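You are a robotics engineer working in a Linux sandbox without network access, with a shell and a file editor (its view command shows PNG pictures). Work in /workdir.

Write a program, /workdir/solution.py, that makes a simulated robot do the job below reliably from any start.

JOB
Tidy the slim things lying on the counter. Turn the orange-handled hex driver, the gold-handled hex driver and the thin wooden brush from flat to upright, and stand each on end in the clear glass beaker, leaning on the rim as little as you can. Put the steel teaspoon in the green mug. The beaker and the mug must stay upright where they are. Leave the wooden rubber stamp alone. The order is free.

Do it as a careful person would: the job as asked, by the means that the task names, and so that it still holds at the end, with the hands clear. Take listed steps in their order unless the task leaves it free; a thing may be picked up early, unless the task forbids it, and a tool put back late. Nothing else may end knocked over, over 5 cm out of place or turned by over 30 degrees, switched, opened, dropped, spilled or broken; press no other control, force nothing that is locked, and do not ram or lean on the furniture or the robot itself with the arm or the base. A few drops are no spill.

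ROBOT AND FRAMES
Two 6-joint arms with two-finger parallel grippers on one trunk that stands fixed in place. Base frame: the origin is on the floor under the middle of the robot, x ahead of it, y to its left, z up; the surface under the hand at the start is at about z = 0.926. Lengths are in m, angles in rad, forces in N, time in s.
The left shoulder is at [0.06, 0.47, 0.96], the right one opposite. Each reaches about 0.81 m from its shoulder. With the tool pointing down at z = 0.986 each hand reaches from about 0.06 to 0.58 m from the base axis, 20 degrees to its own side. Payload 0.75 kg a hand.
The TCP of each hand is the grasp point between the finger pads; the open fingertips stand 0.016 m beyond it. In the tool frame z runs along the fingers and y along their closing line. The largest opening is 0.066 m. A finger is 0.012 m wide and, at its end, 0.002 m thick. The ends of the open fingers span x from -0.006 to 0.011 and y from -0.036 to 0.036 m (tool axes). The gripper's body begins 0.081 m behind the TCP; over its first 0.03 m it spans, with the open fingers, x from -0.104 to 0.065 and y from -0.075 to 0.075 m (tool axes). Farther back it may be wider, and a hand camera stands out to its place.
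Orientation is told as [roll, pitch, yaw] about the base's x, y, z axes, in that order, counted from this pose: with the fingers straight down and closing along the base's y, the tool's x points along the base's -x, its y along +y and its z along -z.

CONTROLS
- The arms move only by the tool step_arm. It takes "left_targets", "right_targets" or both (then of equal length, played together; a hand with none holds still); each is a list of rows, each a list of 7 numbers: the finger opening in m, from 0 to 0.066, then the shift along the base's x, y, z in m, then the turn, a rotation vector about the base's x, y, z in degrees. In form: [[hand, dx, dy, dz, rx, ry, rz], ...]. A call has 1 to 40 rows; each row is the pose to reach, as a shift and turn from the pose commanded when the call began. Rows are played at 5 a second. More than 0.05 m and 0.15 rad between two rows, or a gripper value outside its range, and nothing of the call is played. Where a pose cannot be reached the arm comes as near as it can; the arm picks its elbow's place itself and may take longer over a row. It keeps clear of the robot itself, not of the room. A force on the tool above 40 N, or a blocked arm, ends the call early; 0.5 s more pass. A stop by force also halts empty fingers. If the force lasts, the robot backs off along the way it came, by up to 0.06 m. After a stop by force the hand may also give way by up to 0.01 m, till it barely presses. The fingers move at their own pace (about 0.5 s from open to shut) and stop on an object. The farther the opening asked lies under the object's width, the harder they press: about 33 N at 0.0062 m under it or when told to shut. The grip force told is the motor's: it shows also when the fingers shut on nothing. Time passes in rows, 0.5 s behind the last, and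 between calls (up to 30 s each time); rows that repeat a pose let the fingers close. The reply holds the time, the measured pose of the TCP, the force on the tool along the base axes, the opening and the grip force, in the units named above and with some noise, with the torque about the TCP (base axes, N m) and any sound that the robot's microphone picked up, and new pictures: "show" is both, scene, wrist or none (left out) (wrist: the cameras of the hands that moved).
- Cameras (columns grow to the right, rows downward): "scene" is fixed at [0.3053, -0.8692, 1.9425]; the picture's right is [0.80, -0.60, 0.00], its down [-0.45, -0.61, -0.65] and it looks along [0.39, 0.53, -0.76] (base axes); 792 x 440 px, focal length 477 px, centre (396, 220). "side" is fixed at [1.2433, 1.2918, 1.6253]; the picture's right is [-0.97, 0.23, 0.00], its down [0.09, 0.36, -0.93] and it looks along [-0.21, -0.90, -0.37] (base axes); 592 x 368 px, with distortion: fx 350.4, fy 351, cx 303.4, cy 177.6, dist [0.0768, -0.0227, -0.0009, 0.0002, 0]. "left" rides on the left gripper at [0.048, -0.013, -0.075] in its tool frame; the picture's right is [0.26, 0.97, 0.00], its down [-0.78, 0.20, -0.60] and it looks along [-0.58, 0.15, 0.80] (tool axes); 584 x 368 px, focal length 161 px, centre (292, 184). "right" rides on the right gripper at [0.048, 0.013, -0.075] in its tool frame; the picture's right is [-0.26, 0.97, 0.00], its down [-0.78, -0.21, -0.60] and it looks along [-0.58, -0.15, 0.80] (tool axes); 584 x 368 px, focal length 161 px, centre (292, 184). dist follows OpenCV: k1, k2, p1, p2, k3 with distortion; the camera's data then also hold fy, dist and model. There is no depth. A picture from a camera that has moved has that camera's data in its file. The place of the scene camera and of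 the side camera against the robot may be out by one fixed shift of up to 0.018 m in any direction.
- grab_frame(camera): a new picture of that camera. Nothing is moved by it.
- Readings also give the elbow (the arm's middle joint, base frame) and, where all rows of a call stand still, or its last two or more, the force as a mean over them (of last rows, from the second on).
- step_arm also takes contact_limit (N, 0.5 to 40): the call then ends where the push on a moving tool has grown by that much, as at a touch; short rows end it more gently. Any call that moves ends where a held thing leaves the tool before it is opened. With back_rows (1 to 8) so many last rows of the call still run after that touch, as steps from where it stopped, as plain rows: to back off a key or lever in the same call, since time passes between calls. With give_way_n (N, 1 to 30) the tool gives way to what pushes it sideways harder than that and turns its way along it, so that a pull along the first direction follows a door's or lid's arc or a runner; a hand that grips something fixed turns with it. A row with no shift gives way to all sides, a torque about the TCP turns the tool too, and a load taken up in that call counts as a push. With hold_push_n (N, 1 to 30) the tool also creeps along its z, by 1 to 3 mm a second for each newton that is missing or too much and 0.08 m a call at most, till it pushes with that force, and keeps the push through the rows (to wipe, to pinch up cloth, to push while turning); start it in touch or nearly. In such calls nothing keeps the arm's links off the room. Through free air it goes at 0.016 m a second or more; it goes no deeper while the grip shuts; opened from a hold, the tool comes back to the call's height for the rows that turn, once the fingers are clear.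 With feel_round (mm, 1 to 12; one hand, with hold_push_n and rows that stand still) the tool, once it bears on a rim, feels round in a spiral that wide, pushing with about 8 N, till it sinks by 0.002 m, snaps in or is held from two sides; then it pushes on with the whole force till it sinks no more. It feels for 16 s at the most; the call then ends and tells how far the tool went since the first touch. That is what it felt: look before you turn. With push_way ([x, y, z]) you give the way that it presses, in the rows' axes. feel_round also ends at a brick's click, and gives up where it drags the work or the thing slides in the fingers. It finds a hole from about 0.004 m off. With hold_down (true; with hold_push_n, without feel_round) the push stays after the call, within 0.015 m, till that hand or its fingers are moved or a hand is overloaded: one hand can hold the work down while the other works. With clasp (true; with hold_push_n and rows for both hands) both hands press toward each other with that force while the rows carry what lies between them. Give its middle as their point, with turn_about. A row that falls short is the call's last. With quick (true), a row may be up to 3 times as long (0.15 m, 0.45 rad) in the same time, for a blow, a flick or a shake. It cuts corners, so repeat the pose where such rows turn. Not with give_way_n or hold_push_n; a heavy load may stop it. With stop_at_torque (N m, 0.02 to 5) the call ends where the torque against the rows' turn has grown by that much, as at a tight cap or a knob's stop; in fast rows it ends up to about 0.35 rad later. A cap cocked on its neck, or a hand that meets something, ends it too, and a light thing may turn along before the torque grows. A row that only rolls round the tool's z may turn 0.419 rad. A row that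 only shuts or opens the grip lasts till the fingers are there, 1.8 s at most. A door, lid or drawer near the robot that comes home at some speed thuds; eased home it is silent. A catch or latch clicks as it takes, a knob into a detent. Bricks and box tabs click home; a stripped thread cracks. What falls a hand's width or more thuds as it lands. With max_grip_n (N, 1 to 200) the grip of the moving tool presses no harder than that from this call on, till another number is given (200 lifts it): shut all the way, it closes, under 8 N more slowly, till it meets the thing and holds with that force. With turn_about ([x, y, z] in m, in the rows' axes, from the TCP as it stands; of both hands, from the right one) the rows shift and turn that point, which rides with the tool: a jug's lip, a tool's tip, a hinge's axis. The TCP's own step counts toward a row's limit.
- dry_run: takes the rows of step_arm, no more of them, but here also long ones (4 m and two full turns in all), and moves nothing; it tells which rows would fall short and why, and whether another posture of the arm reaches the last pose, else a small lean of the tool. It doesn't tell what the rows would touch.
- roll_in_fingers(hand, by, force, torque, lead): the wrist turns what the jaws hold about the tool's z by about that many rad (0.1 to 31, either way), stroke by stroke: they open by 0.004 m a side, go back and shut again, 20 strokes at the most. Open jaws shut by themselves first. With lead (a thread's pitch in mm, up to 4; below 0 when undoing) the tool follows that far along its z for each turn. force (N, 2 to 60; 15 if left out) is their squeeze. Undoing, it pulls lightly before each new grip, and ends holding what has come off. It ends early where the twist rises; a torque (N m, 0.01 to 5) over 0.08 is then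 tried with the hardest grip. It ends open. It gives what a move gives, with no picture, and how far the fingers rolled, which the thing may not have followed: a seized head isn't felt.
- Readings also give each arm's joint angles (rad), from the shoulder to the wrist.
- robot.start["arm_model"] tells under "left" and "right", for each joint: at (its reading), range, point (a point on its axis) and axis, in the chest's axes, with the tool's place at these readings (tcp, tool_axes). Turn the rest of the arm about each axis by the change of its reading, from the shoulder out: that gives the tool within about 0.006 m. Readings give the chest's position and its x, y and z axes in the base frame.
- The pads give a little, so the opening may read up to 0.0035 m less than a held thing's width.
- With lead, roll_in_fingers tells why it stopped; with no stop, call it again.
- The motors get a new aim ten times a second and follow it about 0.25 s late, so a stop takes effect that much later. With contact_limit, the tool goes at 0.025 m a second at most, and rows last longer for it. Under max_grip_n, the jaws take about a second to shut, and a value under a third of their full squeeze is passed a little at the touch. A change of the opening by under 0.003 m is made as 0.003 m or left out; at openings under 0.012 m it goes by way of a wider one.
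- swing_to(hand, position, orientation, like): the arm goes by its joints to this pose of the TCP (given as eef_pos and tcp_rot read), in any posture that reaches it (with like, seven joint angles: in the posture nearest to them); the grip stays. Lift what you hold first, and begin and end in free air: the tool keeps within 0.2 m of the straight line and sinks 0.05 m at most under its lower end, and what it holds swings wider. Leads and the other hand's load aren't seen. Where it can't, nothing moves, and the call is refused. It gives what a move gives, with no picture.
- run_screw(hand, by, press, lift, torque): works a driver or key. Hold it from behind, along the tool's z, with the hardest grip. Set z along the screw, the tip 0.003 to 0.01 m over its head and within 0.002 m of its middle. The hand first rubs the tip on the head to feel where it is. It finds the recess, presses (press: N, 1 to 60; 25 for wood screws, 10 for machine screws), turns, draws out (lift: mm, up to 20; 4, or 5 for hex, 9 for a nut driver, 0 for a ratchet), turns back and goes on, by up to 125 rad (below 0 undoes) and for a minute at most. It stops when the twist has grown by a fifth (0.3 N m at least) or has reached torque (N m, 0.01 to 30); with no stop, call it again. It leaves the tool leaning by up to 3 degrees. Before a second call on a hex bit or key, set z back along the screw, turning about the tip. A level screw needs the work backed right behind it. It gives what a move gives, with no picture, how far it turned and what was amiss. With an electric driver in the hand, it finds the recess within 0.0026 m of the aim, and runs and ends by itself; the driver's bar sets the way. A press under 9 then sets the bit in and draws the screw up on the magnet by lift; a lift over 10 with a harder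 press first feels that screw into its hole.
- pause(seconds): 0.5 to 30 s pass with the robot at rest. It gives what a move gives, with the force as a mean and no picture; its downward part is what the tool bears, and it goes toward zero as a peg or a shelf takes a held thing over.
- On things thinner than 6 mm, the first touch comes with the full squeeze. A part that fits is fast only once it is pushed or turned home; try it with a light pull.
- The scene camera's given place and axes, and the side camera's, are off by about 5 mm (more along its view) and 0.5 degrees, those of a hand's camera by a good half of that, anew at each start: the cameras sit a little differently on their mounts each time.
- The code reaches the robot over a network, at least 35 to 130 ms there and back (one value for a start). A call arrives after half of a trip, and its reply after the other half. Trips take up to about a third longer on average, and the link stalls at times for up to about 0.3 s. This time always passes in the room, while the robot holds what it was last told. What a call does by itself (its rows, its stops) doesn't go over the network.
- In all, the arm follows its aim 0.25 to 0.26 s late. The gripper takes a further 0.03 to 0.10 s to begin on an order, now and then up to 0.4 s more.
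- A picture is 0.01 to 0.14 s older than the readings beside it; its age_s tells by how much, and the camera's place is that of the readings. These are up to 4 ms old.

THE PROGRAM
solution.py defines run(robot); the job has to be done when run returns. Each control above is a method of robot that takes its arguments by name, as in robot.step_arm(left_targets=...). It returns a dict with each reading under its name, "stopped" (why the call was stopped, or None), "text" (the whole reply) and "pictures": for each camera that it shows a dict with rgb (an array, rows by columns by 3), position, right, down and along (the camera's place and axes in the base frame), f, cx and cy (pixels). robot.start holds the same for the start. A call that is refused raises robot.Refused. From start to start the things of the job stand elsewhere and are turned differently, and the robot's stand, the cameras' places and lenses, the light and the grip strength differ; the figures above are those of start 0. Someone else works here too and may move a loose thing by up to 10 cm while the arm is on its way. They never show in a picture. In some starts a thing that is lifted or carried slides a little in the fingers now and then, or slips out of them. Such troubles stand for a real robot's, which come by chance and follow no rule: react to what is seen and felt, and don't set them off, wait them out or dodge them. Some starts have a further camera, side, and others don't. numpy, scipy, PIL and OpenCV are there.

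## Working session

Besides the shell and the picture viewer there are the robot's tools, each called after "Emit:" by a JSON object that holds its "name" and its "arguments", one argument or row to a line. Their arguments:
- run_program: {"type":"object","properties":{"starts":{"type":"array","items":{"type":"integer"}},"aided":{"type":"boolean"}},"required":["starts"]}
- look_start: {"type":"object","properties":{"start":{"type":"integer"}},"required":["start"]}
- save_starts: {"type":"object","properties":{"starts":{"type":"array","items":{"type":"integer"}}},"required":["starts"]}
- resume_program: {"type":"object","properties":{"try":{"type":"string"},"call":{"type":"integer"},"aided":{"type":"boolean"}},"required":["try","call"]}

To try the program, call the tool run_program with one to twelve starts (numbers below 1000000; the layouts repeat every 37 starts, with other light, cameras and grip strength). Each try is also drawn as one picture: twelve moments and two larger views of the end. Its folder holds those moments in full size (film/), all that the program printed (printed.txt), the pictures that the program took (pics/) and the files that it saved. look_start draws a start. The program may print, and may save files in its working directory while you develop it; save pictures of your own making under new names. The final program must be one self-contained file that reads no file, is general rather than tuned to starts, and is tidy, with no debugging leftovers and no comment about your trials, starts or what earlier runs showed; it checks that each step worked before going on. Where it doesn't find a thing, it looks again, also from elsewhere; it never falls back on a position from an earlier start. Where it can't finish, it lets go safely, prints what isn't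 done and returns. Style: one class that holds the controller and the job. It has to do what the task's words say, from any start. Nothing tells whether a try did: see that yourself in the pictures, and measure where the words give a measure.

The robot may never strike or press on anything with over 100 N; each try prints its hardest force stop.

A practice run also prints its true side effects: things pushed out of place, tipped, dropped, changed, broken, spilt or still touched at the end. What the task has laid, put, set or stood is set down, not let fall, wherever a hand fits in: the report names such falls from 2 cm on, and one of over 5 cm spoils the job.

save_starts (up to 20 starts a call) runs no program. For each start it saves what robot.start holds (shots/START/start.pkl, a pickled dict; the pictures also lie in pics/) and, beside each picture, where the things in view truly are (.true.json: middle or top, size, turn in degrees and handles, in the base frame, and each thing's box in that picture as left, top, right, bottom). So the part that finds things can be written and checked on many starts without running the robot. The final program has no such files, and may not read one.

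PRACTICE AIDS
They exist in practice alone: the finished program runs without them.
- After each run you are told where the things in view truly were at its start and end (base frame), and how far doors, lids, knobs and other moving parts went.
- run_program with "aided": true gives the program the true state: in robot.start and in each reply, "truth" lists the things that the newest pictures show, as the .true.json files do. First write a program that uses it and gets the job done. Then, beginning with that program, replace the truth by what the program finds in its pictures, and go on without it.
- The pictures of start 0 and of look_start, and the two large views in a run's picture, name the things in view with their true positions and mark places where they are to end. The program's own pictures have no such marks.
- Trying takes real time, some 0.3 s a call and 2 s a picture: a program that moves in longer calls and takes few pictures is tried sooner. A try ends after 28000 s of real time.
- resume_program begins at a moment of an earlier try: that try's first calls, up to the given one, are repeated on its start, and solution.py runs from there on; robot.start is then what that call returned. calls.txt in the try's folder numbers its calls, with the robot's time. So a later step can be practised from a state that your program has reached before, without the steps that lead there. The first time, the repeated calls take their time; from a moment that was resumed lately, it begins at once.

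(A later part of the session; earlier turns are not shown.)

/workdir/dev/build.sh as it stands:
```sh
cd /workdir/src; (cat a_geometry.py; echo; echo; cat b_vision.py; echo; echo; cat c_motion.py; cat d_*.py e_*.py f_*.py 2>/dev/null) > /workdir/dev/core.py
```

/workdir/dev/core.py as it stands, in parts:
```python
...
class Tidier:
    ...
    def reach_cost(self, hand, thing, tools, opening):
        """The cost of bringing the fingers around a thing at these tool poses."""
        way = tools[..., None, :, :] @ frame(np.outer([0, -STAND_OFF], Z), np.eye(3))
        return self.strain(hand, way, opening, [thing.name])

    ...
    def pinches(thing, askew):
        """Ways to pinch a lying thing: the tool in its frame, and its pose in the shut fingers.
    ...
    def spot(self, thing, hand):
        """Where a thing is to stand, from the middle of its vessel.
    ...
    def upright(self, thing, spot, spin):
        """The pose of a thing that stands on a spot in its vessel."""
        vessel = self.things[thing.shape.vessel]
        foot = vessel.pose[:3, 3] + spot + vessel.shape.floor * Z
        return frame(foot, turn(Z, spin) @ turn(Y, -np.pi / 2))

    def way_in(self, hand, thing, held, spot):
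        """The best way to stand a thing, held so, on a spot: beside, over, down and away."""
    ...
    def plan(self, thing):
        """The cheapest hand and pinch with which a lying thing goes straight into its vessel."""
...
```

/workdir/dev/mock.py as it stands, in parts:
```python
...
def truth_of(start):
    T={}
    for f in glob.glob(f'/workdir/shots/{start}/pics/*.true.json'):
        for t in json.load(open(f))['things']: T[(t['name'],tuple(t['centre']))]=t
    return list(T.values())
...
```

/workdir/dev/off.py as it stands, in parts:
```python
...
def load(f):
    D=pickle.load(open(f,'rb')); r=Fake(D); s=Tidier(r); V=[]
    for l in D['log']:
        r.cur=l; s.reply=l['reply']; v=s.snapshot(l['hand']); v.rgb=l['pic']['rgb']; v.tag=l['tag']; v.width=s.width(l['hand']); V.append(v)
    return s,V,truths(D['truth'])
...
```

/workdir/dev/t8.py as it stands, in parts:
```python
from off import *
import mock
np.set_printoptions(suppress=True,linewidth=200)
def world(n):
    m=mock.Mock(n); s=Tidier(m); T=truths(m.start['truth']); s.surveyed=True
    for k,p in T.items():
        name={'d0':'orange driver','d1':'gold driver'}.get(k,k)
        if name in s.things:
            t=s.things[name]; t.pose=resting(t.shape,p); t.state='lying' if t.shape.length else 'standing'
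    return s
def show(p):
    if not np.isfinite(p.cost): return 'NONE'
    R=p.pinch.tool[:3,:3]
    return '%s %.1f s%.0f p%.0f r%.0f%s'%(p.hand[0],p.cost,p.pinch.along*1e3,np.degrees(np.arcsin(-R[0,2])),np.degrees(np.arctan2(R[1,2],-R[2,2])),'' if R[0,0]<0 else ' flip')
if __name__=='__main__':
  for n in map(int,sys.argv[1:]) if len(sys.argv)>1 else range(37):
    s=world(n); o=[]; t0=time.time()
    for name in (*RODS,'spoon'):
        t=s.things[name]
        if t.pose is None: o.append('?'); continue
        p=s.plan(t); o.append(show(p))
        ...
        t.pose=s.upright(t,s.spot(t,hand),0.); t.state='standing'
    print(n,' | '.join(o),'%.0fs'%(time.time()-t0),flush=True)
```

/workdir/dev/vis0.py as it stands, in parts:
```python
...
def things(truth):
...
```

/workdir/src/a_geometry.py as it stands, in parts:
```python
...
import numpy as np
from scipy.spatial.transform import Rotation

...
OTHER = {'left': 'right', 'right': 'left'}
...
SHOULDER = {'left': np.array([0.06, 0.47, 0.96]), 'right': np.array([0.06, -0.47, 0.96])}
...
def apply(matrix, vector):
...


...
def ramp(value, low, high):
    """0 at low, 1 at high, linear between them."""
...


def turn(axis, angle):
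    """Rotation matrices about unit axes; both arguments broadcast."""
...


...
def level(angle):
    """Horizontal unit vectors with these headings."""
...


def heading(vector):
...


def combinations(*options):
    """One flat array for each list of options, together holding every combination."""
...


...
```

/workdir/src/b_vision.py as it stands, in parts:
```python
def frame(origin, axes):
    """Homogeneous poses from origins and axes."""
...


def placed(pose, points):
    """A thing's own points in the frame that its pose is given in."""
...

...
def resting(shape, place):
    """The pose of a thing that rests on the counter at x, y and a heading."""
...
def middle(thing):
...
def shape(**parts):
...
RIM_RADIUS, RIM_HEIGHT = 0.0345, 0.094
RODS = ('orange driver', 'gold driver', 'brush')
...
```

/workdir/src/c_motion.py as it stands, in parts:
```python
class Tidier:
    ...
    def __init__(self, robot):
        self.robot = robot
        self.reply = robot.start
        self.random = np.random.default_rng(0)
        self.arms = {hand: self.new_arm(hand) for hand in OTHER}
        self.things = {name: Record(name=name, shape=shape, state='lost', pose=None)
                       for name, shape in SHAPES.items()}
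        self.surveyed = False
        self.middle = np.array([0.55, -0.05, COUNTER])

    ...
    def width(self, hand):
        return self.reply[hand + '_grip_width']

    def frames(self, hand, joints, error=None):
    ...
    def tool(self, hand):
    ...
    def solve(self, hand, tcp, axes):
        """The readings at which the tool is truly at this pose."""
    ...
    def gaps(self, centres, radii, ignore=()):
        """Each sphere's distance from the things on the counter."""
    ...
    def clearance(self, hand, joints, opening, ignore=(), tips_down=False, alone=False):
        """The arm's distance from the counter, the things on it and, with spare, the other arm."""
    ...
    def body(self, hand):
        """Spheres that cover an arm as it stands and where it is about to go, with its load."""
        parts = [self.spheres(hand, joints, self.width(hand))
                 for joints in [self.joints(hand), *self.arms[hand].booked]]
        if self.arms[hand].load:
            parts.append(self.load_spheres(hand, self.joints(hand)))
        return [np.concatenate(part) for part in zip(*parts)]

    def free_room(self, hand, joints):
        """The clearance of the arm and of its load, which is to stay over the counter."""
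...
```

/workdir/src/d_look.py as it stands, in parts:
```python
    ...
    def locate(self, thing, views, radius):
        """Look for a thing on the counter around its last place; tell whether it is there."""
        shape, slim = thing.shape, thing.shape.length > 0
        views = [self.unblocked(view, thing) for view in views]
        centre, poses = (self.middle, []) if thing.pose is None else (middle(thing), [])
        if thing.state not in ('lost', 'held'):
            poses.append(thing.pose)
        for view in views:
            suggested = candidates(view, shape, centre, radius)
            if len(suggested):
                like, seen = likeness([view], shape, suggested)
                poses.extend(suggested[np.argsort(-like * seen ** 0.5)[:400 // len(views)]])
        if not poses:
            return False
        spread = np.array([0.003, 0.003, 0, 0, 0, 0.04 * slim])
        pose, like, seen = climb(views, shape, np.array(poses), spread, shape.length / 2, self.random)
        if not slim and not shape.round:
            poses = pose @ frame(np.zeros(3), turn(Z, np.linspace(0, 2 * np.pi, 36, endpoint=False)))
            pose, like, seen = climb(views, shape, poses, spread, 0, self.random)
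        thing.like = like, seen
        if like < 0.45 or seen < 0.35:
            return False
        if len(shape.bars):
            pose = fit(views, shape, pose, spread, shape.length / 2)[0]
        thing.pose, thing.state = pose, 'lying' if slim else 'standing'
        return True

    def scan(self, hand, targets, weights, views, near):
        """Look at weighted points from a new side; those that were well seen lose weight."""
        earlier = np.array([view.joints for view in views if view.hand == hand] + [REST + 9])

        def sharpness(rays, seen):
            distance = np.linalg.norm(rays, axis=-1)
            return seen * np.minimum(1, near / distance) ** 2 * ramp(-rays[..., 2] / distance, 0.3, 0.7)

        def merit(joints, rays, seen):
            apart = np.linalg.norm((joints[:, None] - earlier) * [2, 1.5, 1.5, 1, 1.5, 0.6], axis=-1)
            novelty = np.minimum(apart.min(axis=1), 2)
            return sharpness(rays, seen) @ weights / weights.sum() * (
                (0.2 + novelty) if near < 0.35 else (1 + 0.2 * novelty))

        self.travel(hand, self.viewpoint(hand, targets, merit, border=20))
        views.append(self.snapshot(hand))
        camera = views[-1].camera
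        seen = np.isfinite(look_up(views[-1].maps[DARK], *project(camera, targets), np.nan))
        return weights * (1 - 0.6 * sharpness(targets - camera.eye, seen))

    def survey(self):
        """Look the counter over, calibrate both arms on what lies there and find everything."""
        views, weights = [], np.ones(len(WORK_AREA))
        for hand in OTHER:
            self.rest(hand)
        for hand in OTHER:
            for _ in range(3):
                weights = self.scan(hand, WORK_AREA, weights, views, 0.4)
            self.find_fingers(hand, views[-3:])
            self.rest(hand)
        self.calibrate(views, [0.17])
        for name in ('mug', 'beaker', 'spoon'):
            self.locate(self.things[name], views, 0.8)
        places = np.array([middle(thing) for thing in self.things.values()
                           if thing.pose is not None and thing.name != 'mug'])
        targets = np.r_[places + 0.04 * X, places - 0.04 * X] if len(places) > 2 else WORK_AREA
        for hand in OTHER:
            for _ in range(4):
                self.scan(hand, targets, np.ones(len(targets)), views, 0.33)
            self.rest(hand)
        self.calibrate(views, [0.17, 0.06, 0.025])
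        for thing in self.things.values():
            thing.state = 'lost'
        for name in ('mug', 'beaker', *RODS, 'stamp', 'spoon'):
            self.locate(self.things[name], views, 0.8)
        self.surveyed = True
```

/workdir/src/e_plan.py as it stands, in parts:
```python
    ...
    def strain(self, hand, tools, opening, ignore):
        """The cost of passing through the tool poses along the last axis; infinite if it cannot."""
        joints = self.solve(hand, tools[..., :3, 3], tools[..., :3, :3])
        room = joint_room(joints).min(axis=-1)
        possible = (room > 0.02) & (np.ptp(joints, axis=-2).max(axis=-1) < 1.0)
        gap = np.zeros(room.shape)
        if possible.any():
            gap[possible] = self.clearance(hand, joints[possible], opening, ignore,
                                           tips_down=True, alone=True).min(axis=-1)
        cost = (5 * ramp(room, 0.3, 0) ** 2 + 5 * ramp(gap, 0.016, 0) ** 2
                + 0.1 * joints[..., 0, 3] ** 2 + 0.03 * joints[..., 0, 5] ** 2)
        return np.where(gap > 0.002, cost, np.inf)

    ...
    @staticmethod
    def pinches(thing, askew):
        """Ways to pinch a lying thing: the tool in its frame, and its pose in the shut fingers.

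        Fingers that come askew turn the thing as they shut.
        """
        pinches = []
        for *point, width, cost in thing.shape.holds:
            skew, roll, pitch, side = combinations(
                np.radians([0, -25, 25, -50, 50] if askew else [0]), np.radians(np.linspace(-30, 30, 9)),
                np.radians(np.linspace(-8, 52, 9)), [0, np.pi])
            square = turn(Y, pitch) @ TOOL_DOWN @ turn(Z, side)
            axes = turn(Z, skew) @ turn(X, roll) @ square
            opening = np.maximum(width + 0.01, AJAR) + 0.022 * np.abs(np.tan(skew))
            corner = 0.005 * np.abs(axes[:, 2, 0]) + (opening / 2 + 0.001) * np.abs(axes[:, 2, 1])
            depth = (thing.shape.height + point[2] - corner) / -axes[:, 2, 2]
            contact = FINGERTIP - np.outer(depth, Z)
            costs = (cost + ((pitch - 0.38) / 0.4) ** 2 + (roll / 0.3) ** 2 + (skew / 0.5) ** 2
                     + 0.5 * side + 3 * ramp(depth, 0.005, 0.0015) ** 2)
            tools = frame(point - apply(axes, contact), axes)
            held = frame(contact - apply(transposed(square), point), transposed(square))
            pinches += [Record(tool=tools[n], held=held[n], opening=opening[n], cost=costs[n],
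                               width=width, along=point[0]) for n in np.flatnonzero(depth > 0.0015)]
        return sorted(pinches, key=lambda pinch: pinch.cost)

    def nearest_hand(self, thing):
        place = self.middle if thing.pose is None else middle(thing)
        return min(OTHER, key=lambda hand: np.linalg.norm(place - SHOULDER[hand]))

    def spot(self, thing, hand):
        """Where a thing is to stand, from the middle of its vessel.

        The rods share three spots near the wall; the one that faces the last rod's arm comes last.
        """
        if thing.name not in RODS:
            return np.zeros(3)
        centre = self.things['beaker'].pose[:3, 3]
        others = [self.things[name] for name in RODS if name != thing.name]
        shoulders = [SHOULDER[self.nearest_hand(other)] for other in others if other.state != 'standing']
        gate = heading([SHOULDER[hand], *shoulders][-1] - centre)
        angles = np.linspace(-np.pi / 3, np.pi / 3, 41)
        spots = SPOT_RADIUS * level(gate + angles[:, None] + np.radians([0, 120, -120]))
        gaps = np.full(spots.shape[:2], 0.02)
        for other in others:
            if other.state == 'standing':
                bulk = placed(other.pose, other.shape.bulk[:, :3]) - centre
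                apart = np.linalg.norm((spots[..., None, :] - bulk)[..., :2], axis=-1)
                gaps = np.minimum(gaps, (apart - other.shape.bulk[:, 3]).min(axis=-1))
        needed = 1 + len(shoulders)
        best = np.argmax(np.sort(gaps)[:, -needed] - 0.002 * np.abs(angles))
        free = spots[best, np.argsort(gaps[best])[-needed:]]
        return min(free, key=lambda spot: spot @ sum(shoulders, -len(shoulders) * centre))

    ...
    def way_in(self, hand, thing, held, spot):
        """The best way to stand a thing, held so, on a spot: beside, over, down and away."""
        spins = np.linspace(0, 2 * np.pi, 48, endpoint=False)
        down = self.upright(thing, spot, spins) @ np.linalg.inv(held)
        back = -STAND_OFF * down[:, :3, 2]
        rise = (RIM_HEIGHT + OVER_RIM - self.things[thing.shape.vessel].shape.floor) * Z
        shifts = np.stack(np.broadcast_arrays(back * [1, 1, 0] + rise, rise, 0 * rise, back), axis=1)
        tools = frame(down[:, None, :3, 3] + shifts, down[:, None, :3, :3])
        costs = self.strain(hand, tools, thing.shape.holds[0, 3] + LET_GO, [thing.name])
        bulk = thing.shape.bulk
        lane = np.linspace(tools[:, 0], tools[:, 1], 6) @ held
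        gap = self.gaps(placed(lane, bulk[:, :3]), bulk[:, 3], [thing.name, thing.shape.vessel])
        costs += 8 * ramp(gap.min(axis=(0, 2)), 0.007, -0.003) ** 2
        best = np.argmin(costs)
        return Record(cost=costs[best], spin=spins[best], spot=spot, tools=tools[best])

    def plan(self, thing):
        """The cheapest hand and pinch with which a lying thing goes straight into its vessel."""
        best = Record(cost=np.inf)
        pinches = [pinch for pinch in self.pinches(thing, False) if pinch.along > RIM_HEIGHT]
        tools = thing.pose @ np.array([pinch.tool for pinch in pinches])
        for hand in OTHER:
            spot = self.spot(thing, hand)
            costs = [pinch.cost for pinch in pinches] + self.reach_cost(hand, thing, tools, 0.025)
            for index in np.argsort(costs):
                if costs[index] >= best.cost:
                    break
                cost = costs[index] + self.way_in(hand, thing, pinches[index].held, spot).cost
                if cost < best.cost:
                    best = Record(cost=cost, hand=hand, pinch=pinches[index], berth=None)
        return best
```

```bash
cd /workdir; cat > dev/t9.py <<'EOF'
from t8 import *
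for n in range(37):
    s=world(n)
    for name in (*RODS,'spoon'):
        t=s.things[name]
        if t.pose is None: continue
        p=s.plan(t)
        if p.cost>5.5:
            o=[]
            for h in OTHER:
                g=placed(t.pose,t.shape.holds[:1,:3])[0]-SHOULDER[h]; rel=np.degrees((heading(t.pose[:3,0])-heading(g)+np.pi)%(2*np.pi)-np.pi)
                res=[]
                for ask in (False,True):
                    P=s.pinches(t,ask); c=np.array([q.cost for q in P])+s.reach_cost(h,t,t.pose@np.array([q.tool for q in P]),0.025); i=np.argmin(c); res.append('%.1f(s%.0f)'%(c[i],P[i].along*1e3))
                w=s.way_in(h,t,s.pinches(t,False)[0].held if 0 else [q for q in s.pinches(t,False) if q.along>RIM_HEIGHT][0].held,s.spot(t,h)).cost
                if np.hypot(*g[:2])<0.85 or np.isfinite(w): o.append('%s d%.2f rel%4.0f pin %s way %.1f (%.2f)'%(h[0],np.hypot(*g[:2]),rel,' '.join(res),w,np.hypot(*(s.things[t.shape.vessel].pose[:2,3]-SHOULDER[h][:2]))))
            print(n,name[:5],'%.1f'%p.cost,' | '.join(o))
        hand=p.hand if np.isfinite(p.cost) else 'right'
        t.pose=s.upright(t,s.spot(t,hand),0.); t.state='standing'
EOF
export OMP_NUM_THREADS=1; python dev/t9.py; python - <<'EOF'
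import pickle
s=pickle.load(open('/workdir/shots/0/start.pkl','rb'))
for j in s['arm_model']['right']['joints'] if 'joints' in s['arm_model']['right'] else s['arm_model']['right'].items(): print(j)
EOF
```

```text
2 spoon 6.4 r d0.54 rel -18 pin 0.6(s70) 0.6(s70) way 1.5 (0.65)
5 orang 7.1 l d0.66 rel -57 pin 3.9(s20) 3.9(s20) way inf (0.72) | r d0.66 rel-148 pin 0.3(s122) 0.3(s122) way inf (0.73)
6 spoon inf r d0.57 rel  12 pin 1.1(s70) 1.1(s70) way 1.5 (0.71)
8 brush inf l d0.81 rel 173 pin inf(s123) inf(s123) way 2.8 (0.72) | r d0.50 rel  84 pin 0.3(s123) 0.3(s123) way inf (0.84)
8 spoon inf r d0.63 rel  -8 pin inf(s70) 3.3(s70) way 1.5 (0.71)
10 brush inf l d0.82 rel -30 pin inf(s123) inf(s123) way 1.4 (0.65) | r d0.60 rel-111 pin 2.0(s123) 1.2(s123) way inf (0.78)
11 brush inf l d0.71 rel 146 pin inf(s123) inf(s123) way inf (0.56) | r d0.58 rel  53 pin 1.7(s70) 1.7(s70) way 0.6 (0.61)
12 orang 7.6 l d0.63 rel  27 pin 1.9(s60) 1.9(s60) way 0.1 (0.65) | r d0.83 rel -52 pin inf(s122) inf(s122) way 0.2 (0.69)
12 brush 7.9 l d0.84 rel  58 pin inf(s123) inf(s123) way 1.6 (0.65) | r d0.51 rel -27 pin 1.8(s70) 1.8(s70) way 0.7 (0.69)
13 brush 9.9 l d0.82 rel-136 pin inf(s123) inf(s123) way 1.8 (0.69) | r d0.55 rel 141 pin 0.5(s70) 0.5(s70) way inf (0.78)
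13 spoon inf l d0.96 rel 128 pin inf(s70) inf(s70) way 1.5 (0.71) | r d0.61 rel  59 pin 1.7(s70) 1.7(s70) way 1.6 (0.61)
15 orang inf l d0.67 rel  31 pin 2.9(s20) 2.9(s20) way 0.1 (0.64) | r d0.77 rel -51 pin inf(s122) inf(s122) way 0.1 (0.61)
16 brush 6.5 l d0.86 rel  44 pin inf(s123) inf(s123) way 1.5 (0.67) | r d0.61 rel -34 pin 2.0(s70) 2.0(s70) way 0.6 (0.72)
16 spoon inf l d0.95 rel  75 pin inf(s70) inf(s70) way 1.5 (0.72) | r d0.57 rel   4 pin 1.2(s70) 1.2(s70) way 1.6 (0.59)
17 gold  6.5 l d0.62 rel  18 pin 1.7(s60) 1.7(s60) way 0.1 (0.70) | r d0.83 rel -62 pin inf(s122) inf(s122) way 1.6 (0.70)
17 spoon inf r d0.55 rel  10 pin 0.9(s70) 0.9(s70) way 1.6 (0.57)
19 brush 6.6 l d0.84 rel  53 pin inf(s123) inf(s123) way 1.9 (0.66) | r d0.57 rel -28 pin 1.4(s70) 1.4(s70) way 0.6 (0.67)
20 brush inf l d0.80 rel 139 pin inf(s123) inf(s123) way 2.7 (0.61) | r d0.70 rel  61 pin inf(s123) inf(s123) way 0.6 (0.63)
21 orang 8.3 l d0.67 rel  58 pin 3.9(s20) 3.9(s20) way inf (0.75) | r d0.78 rel -23 pin inf(s122) inf(s122) way 0.3 (0.69)
22 brush inf l d0.98 rel -32 pin inf(s123) inf(s123) way 2.4 (0.72) | r d0.73 rel -97 pin inf(s123) inf(s123) way inf (0.78)
22 spoon 8.2 l d0.95 rel -36 pin inf(s70) inf(s70) way 3.1 (0.74) | r d0.63 rel-105 pin 1.0(s70) 1.0(s70) way 1.5 (0.66)
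23 spoon 6.0 r d0.54 rel  43 pin 0.7(s70) 0.7(s70) way 1.5 (0.63)
25 brush inf l d0.82 rel -30 pin inf(s123) inf(s123) way 1.3 (0.66) | r d0.60 rel-112 pin 1.8(s123) 1.2(s123) way inf (0.80)
26 orang 5.7 l d0.72 rel -99 pin inf(s122) 9.8(s122) way inf (0.75) | r d0.74 rel-179 pin 5.5(s122) 5.5(s122) way 0.2 (0.54)
26 gold  12.1 l d0.65 rel  23 pin 2.4(s20) 2.4(s20) way inf (0.75) | r d0.91 rel -49 pin inf(s122) inf(s122) way 0.2 (0.54)
26 brush 11.1 r d0.63 rel -42 pin 3.3(s70) 3.3(s70) way 0.7 (0.54)
27 spoon 6.8 r d0.56 rel  40 pin 0.7(s70) 0.7(s70) way 1.6 (0.62)
30 brush inf l d0.73 rel  51 pin inf(s123) inf(s123) way 1.5 (0.63) | r d0.59 rel -39 pin 2.0(s40) 2.0(s40) way inf (0.79)
30 spoon 6.8 l d0.84 rel 151 pin inf(s70) inf(s70) way 1.6 (0.61) | r d0.59 rel  71 pin 1.0(s70) 1.0(s70) way 1.6 (0.65)
33 gold  inf l d0.66 rel  -5 pin 2.7(s20) 2.7(s20) way 0.1 (0.69) | r d0.81 rel -83 pin inf(s122) inf(s122) way 0.3 (0.60)
36 orang inf l d0.65 rel  -2 pin 2.7(s20) 2.7(s20) way 0.1 (0.63) | r d0.82 rel -80 pin inf(s122) inf(s122) way 0.3 (0.69)
('at', [-0.0007, -0.33685, 0.0, 1.58354, 0.00192, 1.89962, -0.00087])
('range', [[-3.05433, 3.05433], [-1.81514, 1.22173], [0.0, 0.0], [0.03491, 3.10669], [-3.05433, 3.05433], [-1.8326, 2.19911], [-3.05433, 3.05433]])
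('point', [[0.06, -0.47, -0.048], [0.06, -0.47, 0.0], [0.06, -0.47, 0.0], [0.0171, -0.47, 0.3028], [0.2066, -0.4701, 0.3665], [0.3014, -0.4702, 0.3984], [0.3009, -0.47, 0.2936]])
('axis', [[0.0, 0.0, 1.0], [0.0007, 1.0, 0.0], [0.0, 0.0, 0.0], [0.0007, 1.0, 0.0], [0.9479, -0.0007, 0.3185], [0.0001, 1.0, 0.0018], [-0.0048, 0.0018, -1.0]])
('slides', [False, False, False, False, False, False, False])
('tcp', [0.3006, -0.4698, 0.1986])
('tool_axes', [[-1.0, 0.0, 0.004], [0.0, 1.0, 0.0018], [-0.004, 0.0018, -1.0]])
```

```bash
cd /workdir; python - <<'EOF'
def sub(f,a,b,n=1):
    s=open(f).read(); assert a in s,(f,a); open(f,'w').write(s.replace(a,b) if n==0 else s.replace(a,b,n))
A,B,C,D,E=['src/'+x for x in('a_geometry.py','b_vision.py','c_motion.py','d_look.py','e_plan.py')]
sub(E,'''        gap = np.zeros(room.shape)
        if possible.any():
            gap[possible] = self.clearance(hand, joints[possible], opening, ignore,
                                           tips_down=True, alone=True).min(axis=-1)
''','''        gap = np.zeros(room.shape)
        gap[possible] = np.concatenate([
            self.clearance(hand, batch, opening, ignore, tips_down=True, alone=True).min(axis=-1)
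            for batch in np.array_split(joints[possible], possible.sum() // 300 + 1)])
''')
sub(E,'''    def pinches(thing, askew):
        """Ways to pinch a lying thing: the tool in its frame, and its pose in the shut fingers.

        Fingers that come askew turn the thing as they shut.
        """
        pinches = []
        for *point, width, cost in thing.shape.holds:
            skew, roll, pitch, side = combinations(
                np.radians([0, -25, 25, -50, 50] if askew else [0]), np.radians(np.linspace(-30, 30, 9)),
                np.radians(np.linspace(-8, 52, 9)), [0, np.pi])
''','''    def pinches(thing, rough):
        """Ways to pinch a lying thing: the tool in its frame, and its pose in the shut fingers.

        A rough pinch only has to shift the thing; if it comes askew, it turns it as it shuts.
        """
        pinches = []
        for *point, width, cost in thing.shape.holds:
            if point[0] < RIM_HEIGHT and not rough:
                continue
            skew, roll, pitch, side = combinations(
                np.radians([0, -25, 25, -45, 45] if rough else [0]), np.radians(np.linspace(-30, 30, 9)),
                np.radians(np.arange(-50, 51, 10) if rough else np.arange(-8, 53, 7.5)), [0, np.pi])
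''')
sub(E,'''            costs = (cost + ((pitch - 0.38) / 0.4) ** 2 + (roll / 0.3) ** 2 + (skew / 0.5) ** 2
                     + 0.5 * side + 3 * ramp(depth, 0.005, 0.0015) ** 2)
''','''            costs = (cost + (roll / 0.3) ** 2 + (skew / 0.4) ** 2 + 3 * ramp(depth, 0.005, 0.0015) ** 2
                     + ((pitch / 0.7) ** 2 if rough else ((pitch - 0.38) / 0.4) ** 2 + 0.5 * side))
''')
sub(E,'''        best = np.argmin(costs)
        return Record(cost=costs[best]''','''        if self.arms[hand].load:
            joints = self.solve(hand, tools[:, 0, :3, 3], tools[:, 0, :3, :3])
            costs += 0.3 * np.linalg.norm(joints - self.joints(hand), axis=1).clip(0, 1)
        best = np.argmin(costs)
        return Record(cost=costs[best]''')
s=open(E).read()
s=s[:s.index('    def plan(self')]+'''    def berths(self, thing):
        """Free poses on the counter, inside the area that things have been seen to lie on."""
        x, y, angle = combinations(np.arange(0.38, 0.68, 0.03), np.arange(-0.6, 0.5, 0.04),
                                   np.linspace(0, 2 * np.pi, 16, endpoint=False))
        feet = np.c_[x, y] - thing.shape.length / 2 * level(angle)[:, :2]
        poses = resting(thing.shape, np.c_[feet, angle])
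        ends = placed(poses, np.outer([-0.01, thing.shape.length + 0.01], X))[..., :2]
        known = np.array(self.footprints)
        area = Delaunay(np.r_[known, known * [0, 0.85] + [0.41, 0]], qhull_options='QJ')
        poses = poses[(area.find_simplex(ends) >= 0).all(axis=1)]
        bulk = thing.shape.bulk
        gap = self.gaps(placed(poses, bulk[:, :3]), bulk[:, 3], [thing.name]).min(axis=1)
        return poses[gap > 0.03]

    def onward_costs(self, thing, poses):
        """Roughly what it costs to take a thing to its vessel from each of these poses."""
        costs = np.full(len(poses), np.inf)
        upright = [pinch for pinch in self.pinches(thing, False) if abs(pinch.tool[1, 2]) < 0.01]
        for hand in OTHER:
            for pinch in upright[:8]:
                cost = pinch.cost + self.way_in(hand, thing, pinch.held, self.spot(thing, hand)).cost
                open_ones = np.flatnonzero(costs > cost + 1)
                if len(open_ones):
                    costs[open_ones] = np.minimum(costs[open_ones], cost + self.reach_cost(
                        hand, thing, poses[open_ones] @ pinch.tool, 0.04))
        return costs

    def plan(self, thing):
        """The cheapest hand and pinch for a lying thing, and a berth if it has to be shifted first."""
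        best = Record(cost=np.inf)
        for rough in (False, True):
            pinches = self.pinches(thing, rough)
            tools = thing.pose @ np.array([pinch.tool for pinch in pinches])
            if rough:
                if best.cost < 5:
                    break
                berths = self.berths(thing)
                onward = self.onward_costs(thing, berths) + 2.5 + 3 * np.linalg.norm(
                    placed(berths, np.outer([0, thing.shape.length], X)) - middle(thing), axis=-1).mean(-1)
            for hand in OTHER:
                costs = [pinch.cost for pinch in pinches] + self.reach_cost(hand, thing, tools, 0.025)
                for index in np.argsort(costs)[:25 if rough else None]:
                    if costs[index] >= best.cost:
                        break
                    pinch, berth = pinches[index], None
                    if rough:
                        cost, berth = self.best_berth(hand, thing, pinch.laid, berths, onward)
                    else:
                        cost = self.way_in(hand, thing, pinch.held, self.spot(thing, hand)).cost
                    if costs[index] + cost < best.cost:
                        best = Record(cost=costs[index] + cost, hand=hand, pinch=pinch, berth=berth)
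        return best

    def best_berth(self, hand, thing, laid, berths, onward):
        """The cheapest berth for a tool that is at this pose in the thing's frame, and its cost."""
        order = np.argsort(onward)[:500]
        costs = onward[order] + self.reach_cost(hand, thing, berths[order] @ laid, 0.03)
        return (costs.min(), berths[order[np.argmin(costs)]]) if len(costs) else (np.inf, None)
'''
s=s.replace('''            tools = frame(point - apply(axes, contact), axes)
''','''            tools, laid = (frame(point - apply(turned, contact), turned)
                           for turned in (axes, turn(X, roll) @ square))
''').replace('''            pinches += [Record(tool=tools[n], held=held[n], opening=opening[n], cost=costs[n],
                               width=width, along=point[0]) for n in np.flatnonzero(depth > 0.0015)]''','''            pinches += [Record(tool=tools[n], laid=laid[n], held=held[n], opening=opening[n],
                               cost=costs[n], width=width, along=point[0])
                        for n in np.flatnonzero(depth > 0.0015)]''')
open(E,'w').write(s)
sub(A,"from scipy.spatial.transform","from scipy.spatial import Delaunay\nfrom scipy.spatial.transform")
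sub(C,"        self.surveyed = False\n","        self.footprints = []\n        self.surveyed = False\n")
sub(D,"        thing.pose, thing.state = pose, 'lying' if slim else 'standing'\n","        self.footprints.extend(placed(pose, np.outer([0, shape.length], X))[:, :2])\n        self.settle(thing, pose)\n")
sub(D,"    def scan(self",'''    def settle(self, thing, pose):
        """Note where a thing rests on the counter; what stands in it goes along."""
        for other in self.things.values():
            if other.state == 'standing' and getattr(other.shape, 'vessel', None) == thing.name:
                other.pose = frame(pose[:3, 3] - thing.pose[:3, 3], np.eye(3)) @ other.pose
        thing.pose, thing.state = pose, 'lying' if thing.shape.length else 'standing'

    def scan(self''')
sub('dev/t8.py',"    return s\n","            s.footprints.extend(placed(t.pose,np.outer([0,t.shape.length],X))[:,:2])\n    return s\n")
sub('dev/t8.py',"'' if R[0,0]<0 else ' flip')","('' if R[0,0]<0 else ' flip')+('' if p.berth is None else ' k%.0f >%s'%(np.degrees(np.arcsin(R[0,1])),np.r_[p.berth[:2,3],heading(p.berth[:3,0])].round(2))))")
sub('dev/t8.py',"        hand=p.hand","        if np.isfinite(p.cost) and p.berth is not None: t.pose=p.berth; p=s.plan(t); o[-1]+=' then '+show(p); flag=1\n        hand=p.hand")
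sub('dev/t8.py',"    print(n,' | '.join(o)","    print(n,' | '.join(x if len(x)>26 or x=='NONE' else x[:5] for x in o)")
EOF
sh dev/build.sh; export OMP_NUM_THREADS=1; python dev/t8.py 2 5 6 8 10 11 12 13 15 16 17 19 20 21 22 23 25 26 27 30 33 36
```

```text
2 r 4.5 | l 0.2 | r 1.2 | r 5.0 s70 p-0 r0 k0 >[ 0.45 -0.19 -0.79] then r 2.1 s98 p15 r0 1s
5 r 4.7 s122 p40 r0 flip k0 >[ 0.53  0.18 -2.36] then l 0.8 s122 p7 r0 | l 0.3 | r 1.1 | r 2.2 2s
6 l 1.0 | l 1.5 | r 0.9 | r 5.0 s70 p-10 r0 k0 >[ 0.45 -0.23 -0.79] then r 2.1 s98 p15 r0 1s
8 l 1.9 | l 4.0 | r 6.6 s70 p-10 r0 k0 >[ 0.41 -0.12  1.57] then l 3.1 s123 p7 r-7 | r 5.4 s70 p-20 r0 k0 >[ 0.56 -0.3   1.96] then r 2.1 s98 p15 r0 2s
10 l 0.3 | l 0.2 | NONE | r 5.0 s70 p-0 r0 k0 >[ 0.42 -0.15 -0.79] then r 2.1 s98 p15 r0 1s
11 l 0.3 | l 0.3 | NONE | r 2.8 1s
12 l 3.4 s60 p-10 r-7 k0 >[0.47 0.08 1.18] then l 0.2 s122 p22 r0 | l 1.0 | r 4.0 s70 p-10 r0 k0 >[ 0.44 -0.2  -1.57] then r 0.8 s123 p22 r0 | r 2.1 1s
13 l 2.3 | l 0.5 | r 6.7 s123 p-0 r-7 k0 >[ 0.41 -0.16  1.57] then l 2.8 s123 p22 r0 | r 5.6 s70 p-20 r-7 flip k0 >[ 0.61 -0.37  2.36] then r 2.2 s98 p15 r0 1s
15 l 3.7 s60 p-20 r-7 k0 >[0.5  0.12 1.18] then l 0.2 s122 p22 r0 | l 0.3 | r 1.1 | r 2.2 1s
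16 l 0.4 | l 0.5 | r 4.6 s70 p-0 r7 flip k0 >[ 0.57 -0.27  2.75] then r 0.9 s123 p15 r0 | r 5.1 s70 p-10 r0 k0 >[ 0.45 -0.19 -0.79] then r 2.1 s98 p15 r0 1s
17 l 0.7 | l 3.7 s60 p-10 r-7 k0 >[0.38 0.   1.18] then l 0.2 s122 p22 r0 | r 0.9 | r 5.2 s70 p-0 r0 k0 >[ 0.47 -0.34  1.96] then r 2.1 s98 p15 r0 1s
19 l 3.0 | l 1.6 | r 3.8 s70 p-10 r0 k0 >[ 0.44 -0.32  1.57] then r 0.8 s123 p15 r0 | r 2.7 1s
20 l 0.4 | l 0.3 | r 8.8 s70 p-36 r-20 k25 >[ 0.42 -0.24  0.  ] then r 2.0 s123 p-0 r0 | r 2.2 1s
21 l 4.9 s60 p-30 r-7 flip k0 >[ 0.41  0.16 -1.57] then r 0.5 s122 p22 r0 | l 1.5 | r 1.2 | r 3.4 1s
22 l 4.2 | l 0.6 | NONE | r 6.4 s70 p20 r15 flip k0 >[ 0.65 -0.14 -1.96] then r 2.3 s98 p22 r0 1s
23 l 0.2 | l 0.3 | r 0.8 | r 4.9 s70 p-0 r0 k0 >[ 0.45 -0.27 -0.79] then r 2.1 s98 p15 r0 1s
25 l 0.3 | l 0.2 | r 7.0 s123 p40 r0 flip k0 >[0.55 0.04 3.14] then l 1.6 s123 p15 r0 | r 2.2 1s
26 r 5.7 | l 3.9 s60 p-10 r-7 k0 >[ 0.41  0.16 -1.57] then r 0.4 s122 p22 r0 | r 5.0 s70 p-10 r7 k0 >[ 0.44 -0.22 -0.79] then r 0.9 s123 p15 r0 | r 2.8 1s
27 l 2.1 | l 1.0 | r 0.9 | r 5.0 s70 p-0 r0 k0 >[ 0.45 -0.31 -0.79] then r 2.1 s98 p15 r0 1s
30 l 0.2 | l 0.4 | l 9.5 s40 p-36 r-20 k25 >[ 0.47  0.27 -1.96] then l 1.8 s123 p15 r0 | r 5.3 s70 p-10 r-7 flip k0 >[ 0.58 -0.25  2.36] then r 2.2 s98 p15 r0 1s
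33 l 1.1 | l 3.5 s60 p-20 r0 k0 >[0.38 0.06 0.79] then l 0.2 s122 p22 r0 | r 1.4 | ? 1s
36 l 3.7 s60 p-20 r7 k0 >[ 0.53  0.18 -2.36] then l 0.2 s122 p22 r0 | l 0.2 | r 0.8 | r 2.2 1s
```

```bash
cd /workdir; python - <<'EOF'
def sub(f,a,b,n=1):
    s=open(f).read(); assert a in s,(f,a); open(f,'w').write(s.replace(a,b) if n==0 else s.replace(a,b,n))
A,B,C,D,E=['src/'+x for x in('a_geometry.py','b_vision.py','c_motion.py','d_look.py','e_plan.py')]
sub(E,'''    def nearest_hand(self, thing):
        place = self.middle if thing.pose is None else middle(thing)
        return min(OTHER, key=lambda hand: np.linalg.norm(place - SHOULDER[hand]))
''','''    def likely_hand(self, thing):
        """The hand that will probably put a thing in its vessel."""
        place = self.middle if thing.pose is None else middle(thing)
        vessel = middle(self.things[thing.shape.vessel])
        return min(OTHER, key=lambda hand: np.linalg.norm(place - SHOULDER[hand])
                   + 10 * max(np.linalg.norm(vessel - SHOULDER[hand]) - 0.72, 0))
''')
sub(E,"self.nearest_hand(other)","self.likely_hand(other)")
EOF
sh dev/build.sh; export OMP_NUM_THREADS=1; python dev/t8.py 8 10 11 13 22 25 30;  cat > dev/t9.py <<'EOF'
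from t8 import *
for n in (11,):
    s=world(n)
    print({k:(t.pose[:2,3].round(2),round(heading(t.pose[:3,0]),2)) for k,t in s.things.items() if t.pose is not None})
    for name in RODS[:2]:
        t=s.things[name]; t.pose=s.upright(t,s.spot(t,'left'),0.); t.state='standing'; print(s.spot(t,'left'))
    t=s.things['brush']; B=s.berths(t); on=s.onward_costs(t,B); print(len(B),np.sort(on)[:5],s.spot(t,'right'))
    for p in [p for p in s.pinches(t,False) if abs(p.tool[1,2])<0.01][:8]: print(show(Record(cost=p.cost,hand='x',pinch=p,berth=None)),[s.way_in(h,t,p.held,s.spot(t,h)).cost for h in OTHER])
EOF
python dev/t9.py
```

```text
8 l 1.7 | l 5.2 | r 4.2 s70 p-0 r0 k0 >[ 0.41 -0.16  1.57] then l 1.0 s123 p22 r0 | r 5.4 s70 p-20 r0 k0 >[ 0.56 -0.3   1.96] then r 2.1 s98 p15 r0 2s
10 l 0.3 | l 0.4 | NONE | r 5.0 s70 p-0 r0 k0 >[ 0.42 -0.15 -0.79] then r 2.1 s98 p15 r0 1s
11 l 0.3 | l 0.3 | NONE | r 2.8 1s
13 l 2.2 | l 0.7 | r 4.8 s123 p-0 r-7 k0 >[ 0.41 -0.16  1.57] then l 0.9 s123 p22 r0 | r 5.6 s70 p-20 r-7 flip k0 >[ 0.61 -0.37  2.36] then r 2.2 s98 p15 r0 1s
22 l 3.6 | l 1.7 | NONE | r 6.4 s70 p20 r15 flip k0 >[ 0.65 -0.14 -1.96] then r 2.3 s98 p22 r0 1s
25 l 0.3 | l 0.5 | r 6.4 s123 p40 r0 flip k0 >[0.55 0.04 3.14] then l 0.9 s123 p22 r0 | r 2.2 1s
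30 l 0.2 | l 0.6 | r 8.1 s70 p-20 r0 flip k0 >[ 0.53 -0.22  2.36] then l 4.6 s123 p45 r0 flip | r 5.3 s70 p-10 r-7 flip k0 >[ 0.58 -0.25  2.36] then r 2.2 s98 p15 r0 1s
{'orange driver': (array([0.46, 0.17]), np.float64(3.14)), 'gold driver': (array([0.46, 0.25]), np.float64(3.14)), 'brush': (array([ 0.51, -0.22]), np.float64(1.64)), 'spoon': (array([ 0.56, -0.24]), np.float64(-2.93)), 'beaker': (array([0.41, 0.03]), np.float64(3.14)), 'mug': (array([ 0.4 , -0.09]), np.float64(-3.14))}
[ 0.01644121 -0.00139157  0.        ]
[-0.00701548  0.01493429  0.        ]
22 [0.94230603 1.1134718  1.26634693        inf        inf] [-0.00942574 -0.01354273  0.        ]
x 0.2 s123 p15 r0 [np.float64(inf), np.float64(0.6198791887500267)]
x 0.3 s123 p22 r0 [np.float64(inf), np.float64(0.6050942819901707)]
x 0.4 s123 p7 r0 [np.float64(inf), np.float64(0.9476325456235108)]
x 0.7 s123 p30 r0 [np.float64(inf), np.float64(0.2932980757741718)]
x 0.9 s123 p-0 r0 [np.float64(inf), np.float64(0.9982492727892863)]
x 1.2 s108 p15 r0 [np.float64(inf), np.float64(0.8304181692286975)]
x 1.3 s108 p22 r0 [np.float64(inf), np.float64(0.6195261300620187)]
x 1.3 s123 p37 r0 [np.float64(inf), np.float64(0.029843145490727713)]
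```

```bash
cd /workdir; python - <<'EOF'
def sub(f,a,b,n=1):
    s=open(f).read(); assert a in s,(f,a); open(f,'w').write(s.replace(a,b) if n==0 else s.replace(a,b,n))
A,B,C,D,E=['src/'+x for x in('a_geometry.py','b_vision.py','c_motion.py','d_look.py','e_plan.py')]
sub(E,"        area = Delaunay(np.r_[known, known * [0, 0.85] + [0.41, 0]], qhull_options='QJ')","        sides = [known * [0, 0.85] + [x, 0] for x in (0.39, 0.7)]\n        area = Delaunay(np.concatenate([known, *sides]), qhull_options='QJ')")
sub(E,"gap > 0.03]","gap > 0.022]")
EOF
sh dev/build.sh; export OMP_NUM_THREADS=1; python dev/t8.py 10 11 25 30;  cat > dev/t9.py <<'EOF'
from t8 import *
for n in range(37):
    o=[(t['name'],t['centre']) for t in mock.truth_of(n) if np.hypot(*t['centre'][:2])<1.25 and t['name'] not in('hex driver','lab beaker','lacquer brush','teaspoon','mug') and 'stamp' not in t['name']]
    if o: print(n,o)
for n in (10,):
    s=world(n)
    print({k:(t.pose[:2,3].round(2).tolist(),round(float(heading(t.pose[:3,0])),2)) for k,t in s.things.items() if t.pose is not None})
    for name in RODS[:2]:
        t=s.things[name]; t.pose=s.upright(t,s.spot(t,'left'),0.); t.state='standing'; print(s.spot(t,'left'))
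    t=s.things['brush']; B=s.berths(t); on=s.onward_costs(t,B); print(len(B),np.isfinite(on).sum(),np.sort(on)[:5],s.spot(t,'right'))
    P=s.pinches(t,True); c=np.array([q.cost for q in P])+s.reach_cost('right',t,t.pose@np.array([q.tool for q in P]),0.025)
    for k,i in enumerate(np.argsort(c)[:200]):
        if not np.isfinite(c[i]): break
        b=s.best_berth('right',t,P[i].laid,B,on)
        if np.isfinite(b[0]): print(k,c[i].round(1),show(Record(cost=b[0],hand='x',pinch=P[i],berth=b[1])))
EOF
python dev/t9.py | head -30
```

```text
10 l 0.3 | l 0.4 | NONE | r 4.9 s70 p-0 r0 k0 >[ 0.41 -0.21 -0.39] then r 2.2 s98 p15 r0 1s
11 l 0.3 | l 0.3 | r 7.4 s40 p-0 r-7 flip k0 >[ 0.54 -0.13 -2.75] then r 1.6 s123 p37 r0 | r 2.8 0s
25 l 0.3 | l 0.5 | r 6.4 s123 p40 r0 flip k0 >[0.55 0.04 3.14] then l 0.9 s123 p22 r0 | r 2.2 1s
30 l 0.2 | l 0.6 | r 8.1 s70 p-20 r0 flip k0 >[ 0.53 -0.22  2.36] then l 4.6 s123 p45 r0 flip | r 5.3 s70 p-10 r-7 flip k0 >[ 0.58 -0.25  2.36] then r 2.2 s98 p15 r0 1s
{'orange driver': ([0.66, 0.24], -2.88), 'gold driver': ([0.46, 0.28], 1.12), 'brush': ([0.56, -0.05], -1.41), 'spoon': ([0.46, -0.3], 0.4), 'beaker': ([0.59, 0.1], 0.7), 'mug': ([0.45, 0.0], 2.55)}
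[-0.00132894 -0.0164464   0.        ]
[0.01490746 0.00707231 0.        ]
744 259 [0.80271053 0.81576478 0.81589087 0.81859462 0.82056576] [-0.01367622  0.00923098  0.        ]
```

```bash
cd /workdir; python - <<'EOF'
def sub(f,a,b,n=1):
    s=open(f).read(); assert a in s,(f,a); open(f,'w').write(s.replace(a,b) if n==0 else s.replace(a,b,n))
A,B,C,D,E=['src/'+x for x in('a_geometry.py','b_vision.py','c_motion.py','d_look.py','e_plan.py')]
s=open(E).read()
i,j=s.index('    def onward_costs'),s.index('    def plan(self')
s=s[:i]+'''    def onward_costs(self, thing, poses):
        """Roughly what it costs to take a thing to its vessel from each of these poses.

        At a high price, it may also be shifted once more by the hand that reaches the vessel.
        """
        fine, rough = ([pinch for pinch in self.pinches(thing, rough) if pinch.tool[1, 1] ** 2 > 0.999]
                       for rough in (False, True))
        options = [(hand, pinch, self.way_in(hand, thing, pinch.held, self.spot(thing, hand)).cost)
                   for hand in OTHER for pinch in fine[:8]]
        able = min(OTHER, key=lambda hand: np.linalg.norm(
            middle(self.things[thing.shape.vessel]) - SHOULDER[hand]))
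        options += [(able, pinch, 12) for pinch in rough if abs(pinch.tool[0, 2]) > 0.6][:12]
        costs = np.full(len(poses), np.inf)
        for hand, pinch, cost in options:
            dear = np.flatnonzero(costs > cost + pinch.cost + 1)
            costs[dear] = np.minimum(costs[dear], cost + pinch.cost + self.reach_cost(
                hand, thing, poses[dear] @ pinch.tool, 0.04))
        return costs

'''+s[j:]
s=s.replace('''        order = np.argsort(onward)[:500]
        costs = onward[order] + self.reach_cost(hand, thing, berths[order] @ laid, 0.03)
        return (costs.min(), berths[order[np.argmin(costs)]]) if len(costs) else (np.inf, None)
''','''        costs = onward + self.reach_cost(hand, thing, berths @ laid, 0.03)
        return (costs.min(), berths[np.argmin(costs)]) if len(costs) else (np.inf, None)
''')
open(E,'w').write(s)
sub('dev/t8.py',"        if np.isfinite(p.cost) and p.berth","        for _ in range(3):\n          if np.isfinite(p.cost) and p.berth")
EOF
sh dev/build.sh; export OMP_NUM_THREADS=1; python dev/t8.py 10 11 25 30 20
```

```text
10 l 0.3 | l 0.4 | NONE | r 4.9 s70 p-0 r0 k0 >[ 0.41 -0.21 -0.39] then r 2.2 s98 p15 r0 2s
11 l 0.3 | l 0.3 | r 7.4 s40 p-0 r-7 flip k0 >[ 0.54 -0.13 -2.75] then r 1.6 s123 p37 r0 | r 2.8 1s
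25 l 0.3 | l 0.5 | r 6.4 s123 p40 r0 flip k0 >[0.55 0.04 3.14] then l 0.9 s123 p22 r0 | r 2.2 1s
30 l 0.2 | l 0.6 | r 8.1 s70 p-20 r0 flip k0 >[ 0.53 -0.22  2.36] then l 4.6 s123 p45 r0 flip | r 5.3 s70 p-10 r-7 flip k0 >[ 0.58 -0.25  2.36] then r 2.2 s98 p15 r0 2s
20 l 0.4 | l 0.3 | r 8.2 s70 p-36 r-20 k25 >[ 0.41 -0.34  0.79] then r 1.2 s123 p7 r0 | r 2.2 1s
```

```bash
cd /workdir; export OMP_NUM_THREADS=1; cat > dev/t9.py <<'EOF'
from t8 import *
for n in (10,):
    s=world(n)
    for name in RODS[:2]:
        t=s.things[name]; t.pose=s.upright(t,s.spot(t,'left'),0.); t.state='standing'
    t=s.things['brush']; B=s.berths(t); on=s.onward_costs(t,B); print(len(B),np.isfinite(on).sum(),np.sort(on)[:5],s.spot(t,'right'))
    P=s.pinches(t,True); c=np.array([q.cost for q in P])+s.reach_cost('right',t,t.pose@np.array([q.tool for q in P]),0.025)
    print(np.isfinite(c).sum())
    for k,i in enumerate(np.argsort(c)[:200]):
        if not np.isfinite(c[i]): break
        b=s.best_berth('right',t,P[i].laid,B,on); r=s.best_berth('right',t,P[i].laid,B,0*B[:,0,0])
        if k<8 or np.isfinite(b[0]): print(k,c[i].round(1),b[0],show(Record(cost=r[0],hand='x',pinch=P[i],berth=r[1])))
EOF
python dev/t9.py | head -20
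```

```text
744 368 [0.80271053 0.81576478 0.81589087 0.81859462 0.82056576] [-0.01367622  0.00923098  0.        ]
117
0 1.7 inf x 0.0 s123 p18 r9 flip k-25 >[ 0.56 -0.02 -2.36]
1 1.8 inf x 0.1 s123 p18 r9 k25 >[ 0.44 -0.09 -1.18]
2 2.4 inf x 0.0 s123 p40 r0 flip k0 >[ 0.62  0.02 -2.36]
3 2.4 inf x 0.0 s123 p20 r7 flip k0 >[ 0.62 -0.02 -2.36]
4 2.4 inf x 0.0 s70 p27 r14 flip k-25 >[ 0.66 -0.17 -2.75]
5 2.4 inf x 0.1 s123 p20 r7 k0 >[ 0.41 -0.1  -0.79]
6 2.4 inf x 0.0 s123 p27 r14 flip k-25 >[ 0.56 -0.02 -2.36]
7 2.5 inf x 0.1 s123 p27 r14 k25 >[ 0.41 -0.09 -1.18]
```

```bash
cd /workdir; sed -i 's/if abs(pinch.tool\[0, 2\]) > 0.6\]\[:12\]/if abs(pinch.tool[0, 2]) > 0.6]/' src/e_plan.py; sh dev/build.sh; export OMP_NUM_THREADS=1; python dev/t8.py 10 8 25
```

```text
10 l 0.3 | l 0.4 | r 26.5 s123 p-0 r15 k0 >[ 0.43 -0.09 -0.39] then l 13.9 s15 p-50 r0 k0 >[0.41 0.18 0.79] then l 0.8 s123 p15 r0 | r 4.9 s70 p-0 r0 k0 >[ 0.41 -0.21 -0.39] then r 2.2 s98 p15 r0 2s
8 l 1.7 | l 5.2 | r 4.2 s70 p-0 r0 k0 >[ 0.41 -0.16  1.57] then l 1.0 s123 p22 r0 | r 5.4 s70 p-20 r0 k0 >[ 0.56 -0.3   1.96] then r 2.1 s98 p15 r0 2s
25 l 0.3 | l 0.5 | r 6.4 s123 p40 r0 flip k0 >[0.55 0.04 3.14] then l 0.9 s123 p22 r0 | r 2.2 1s
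```

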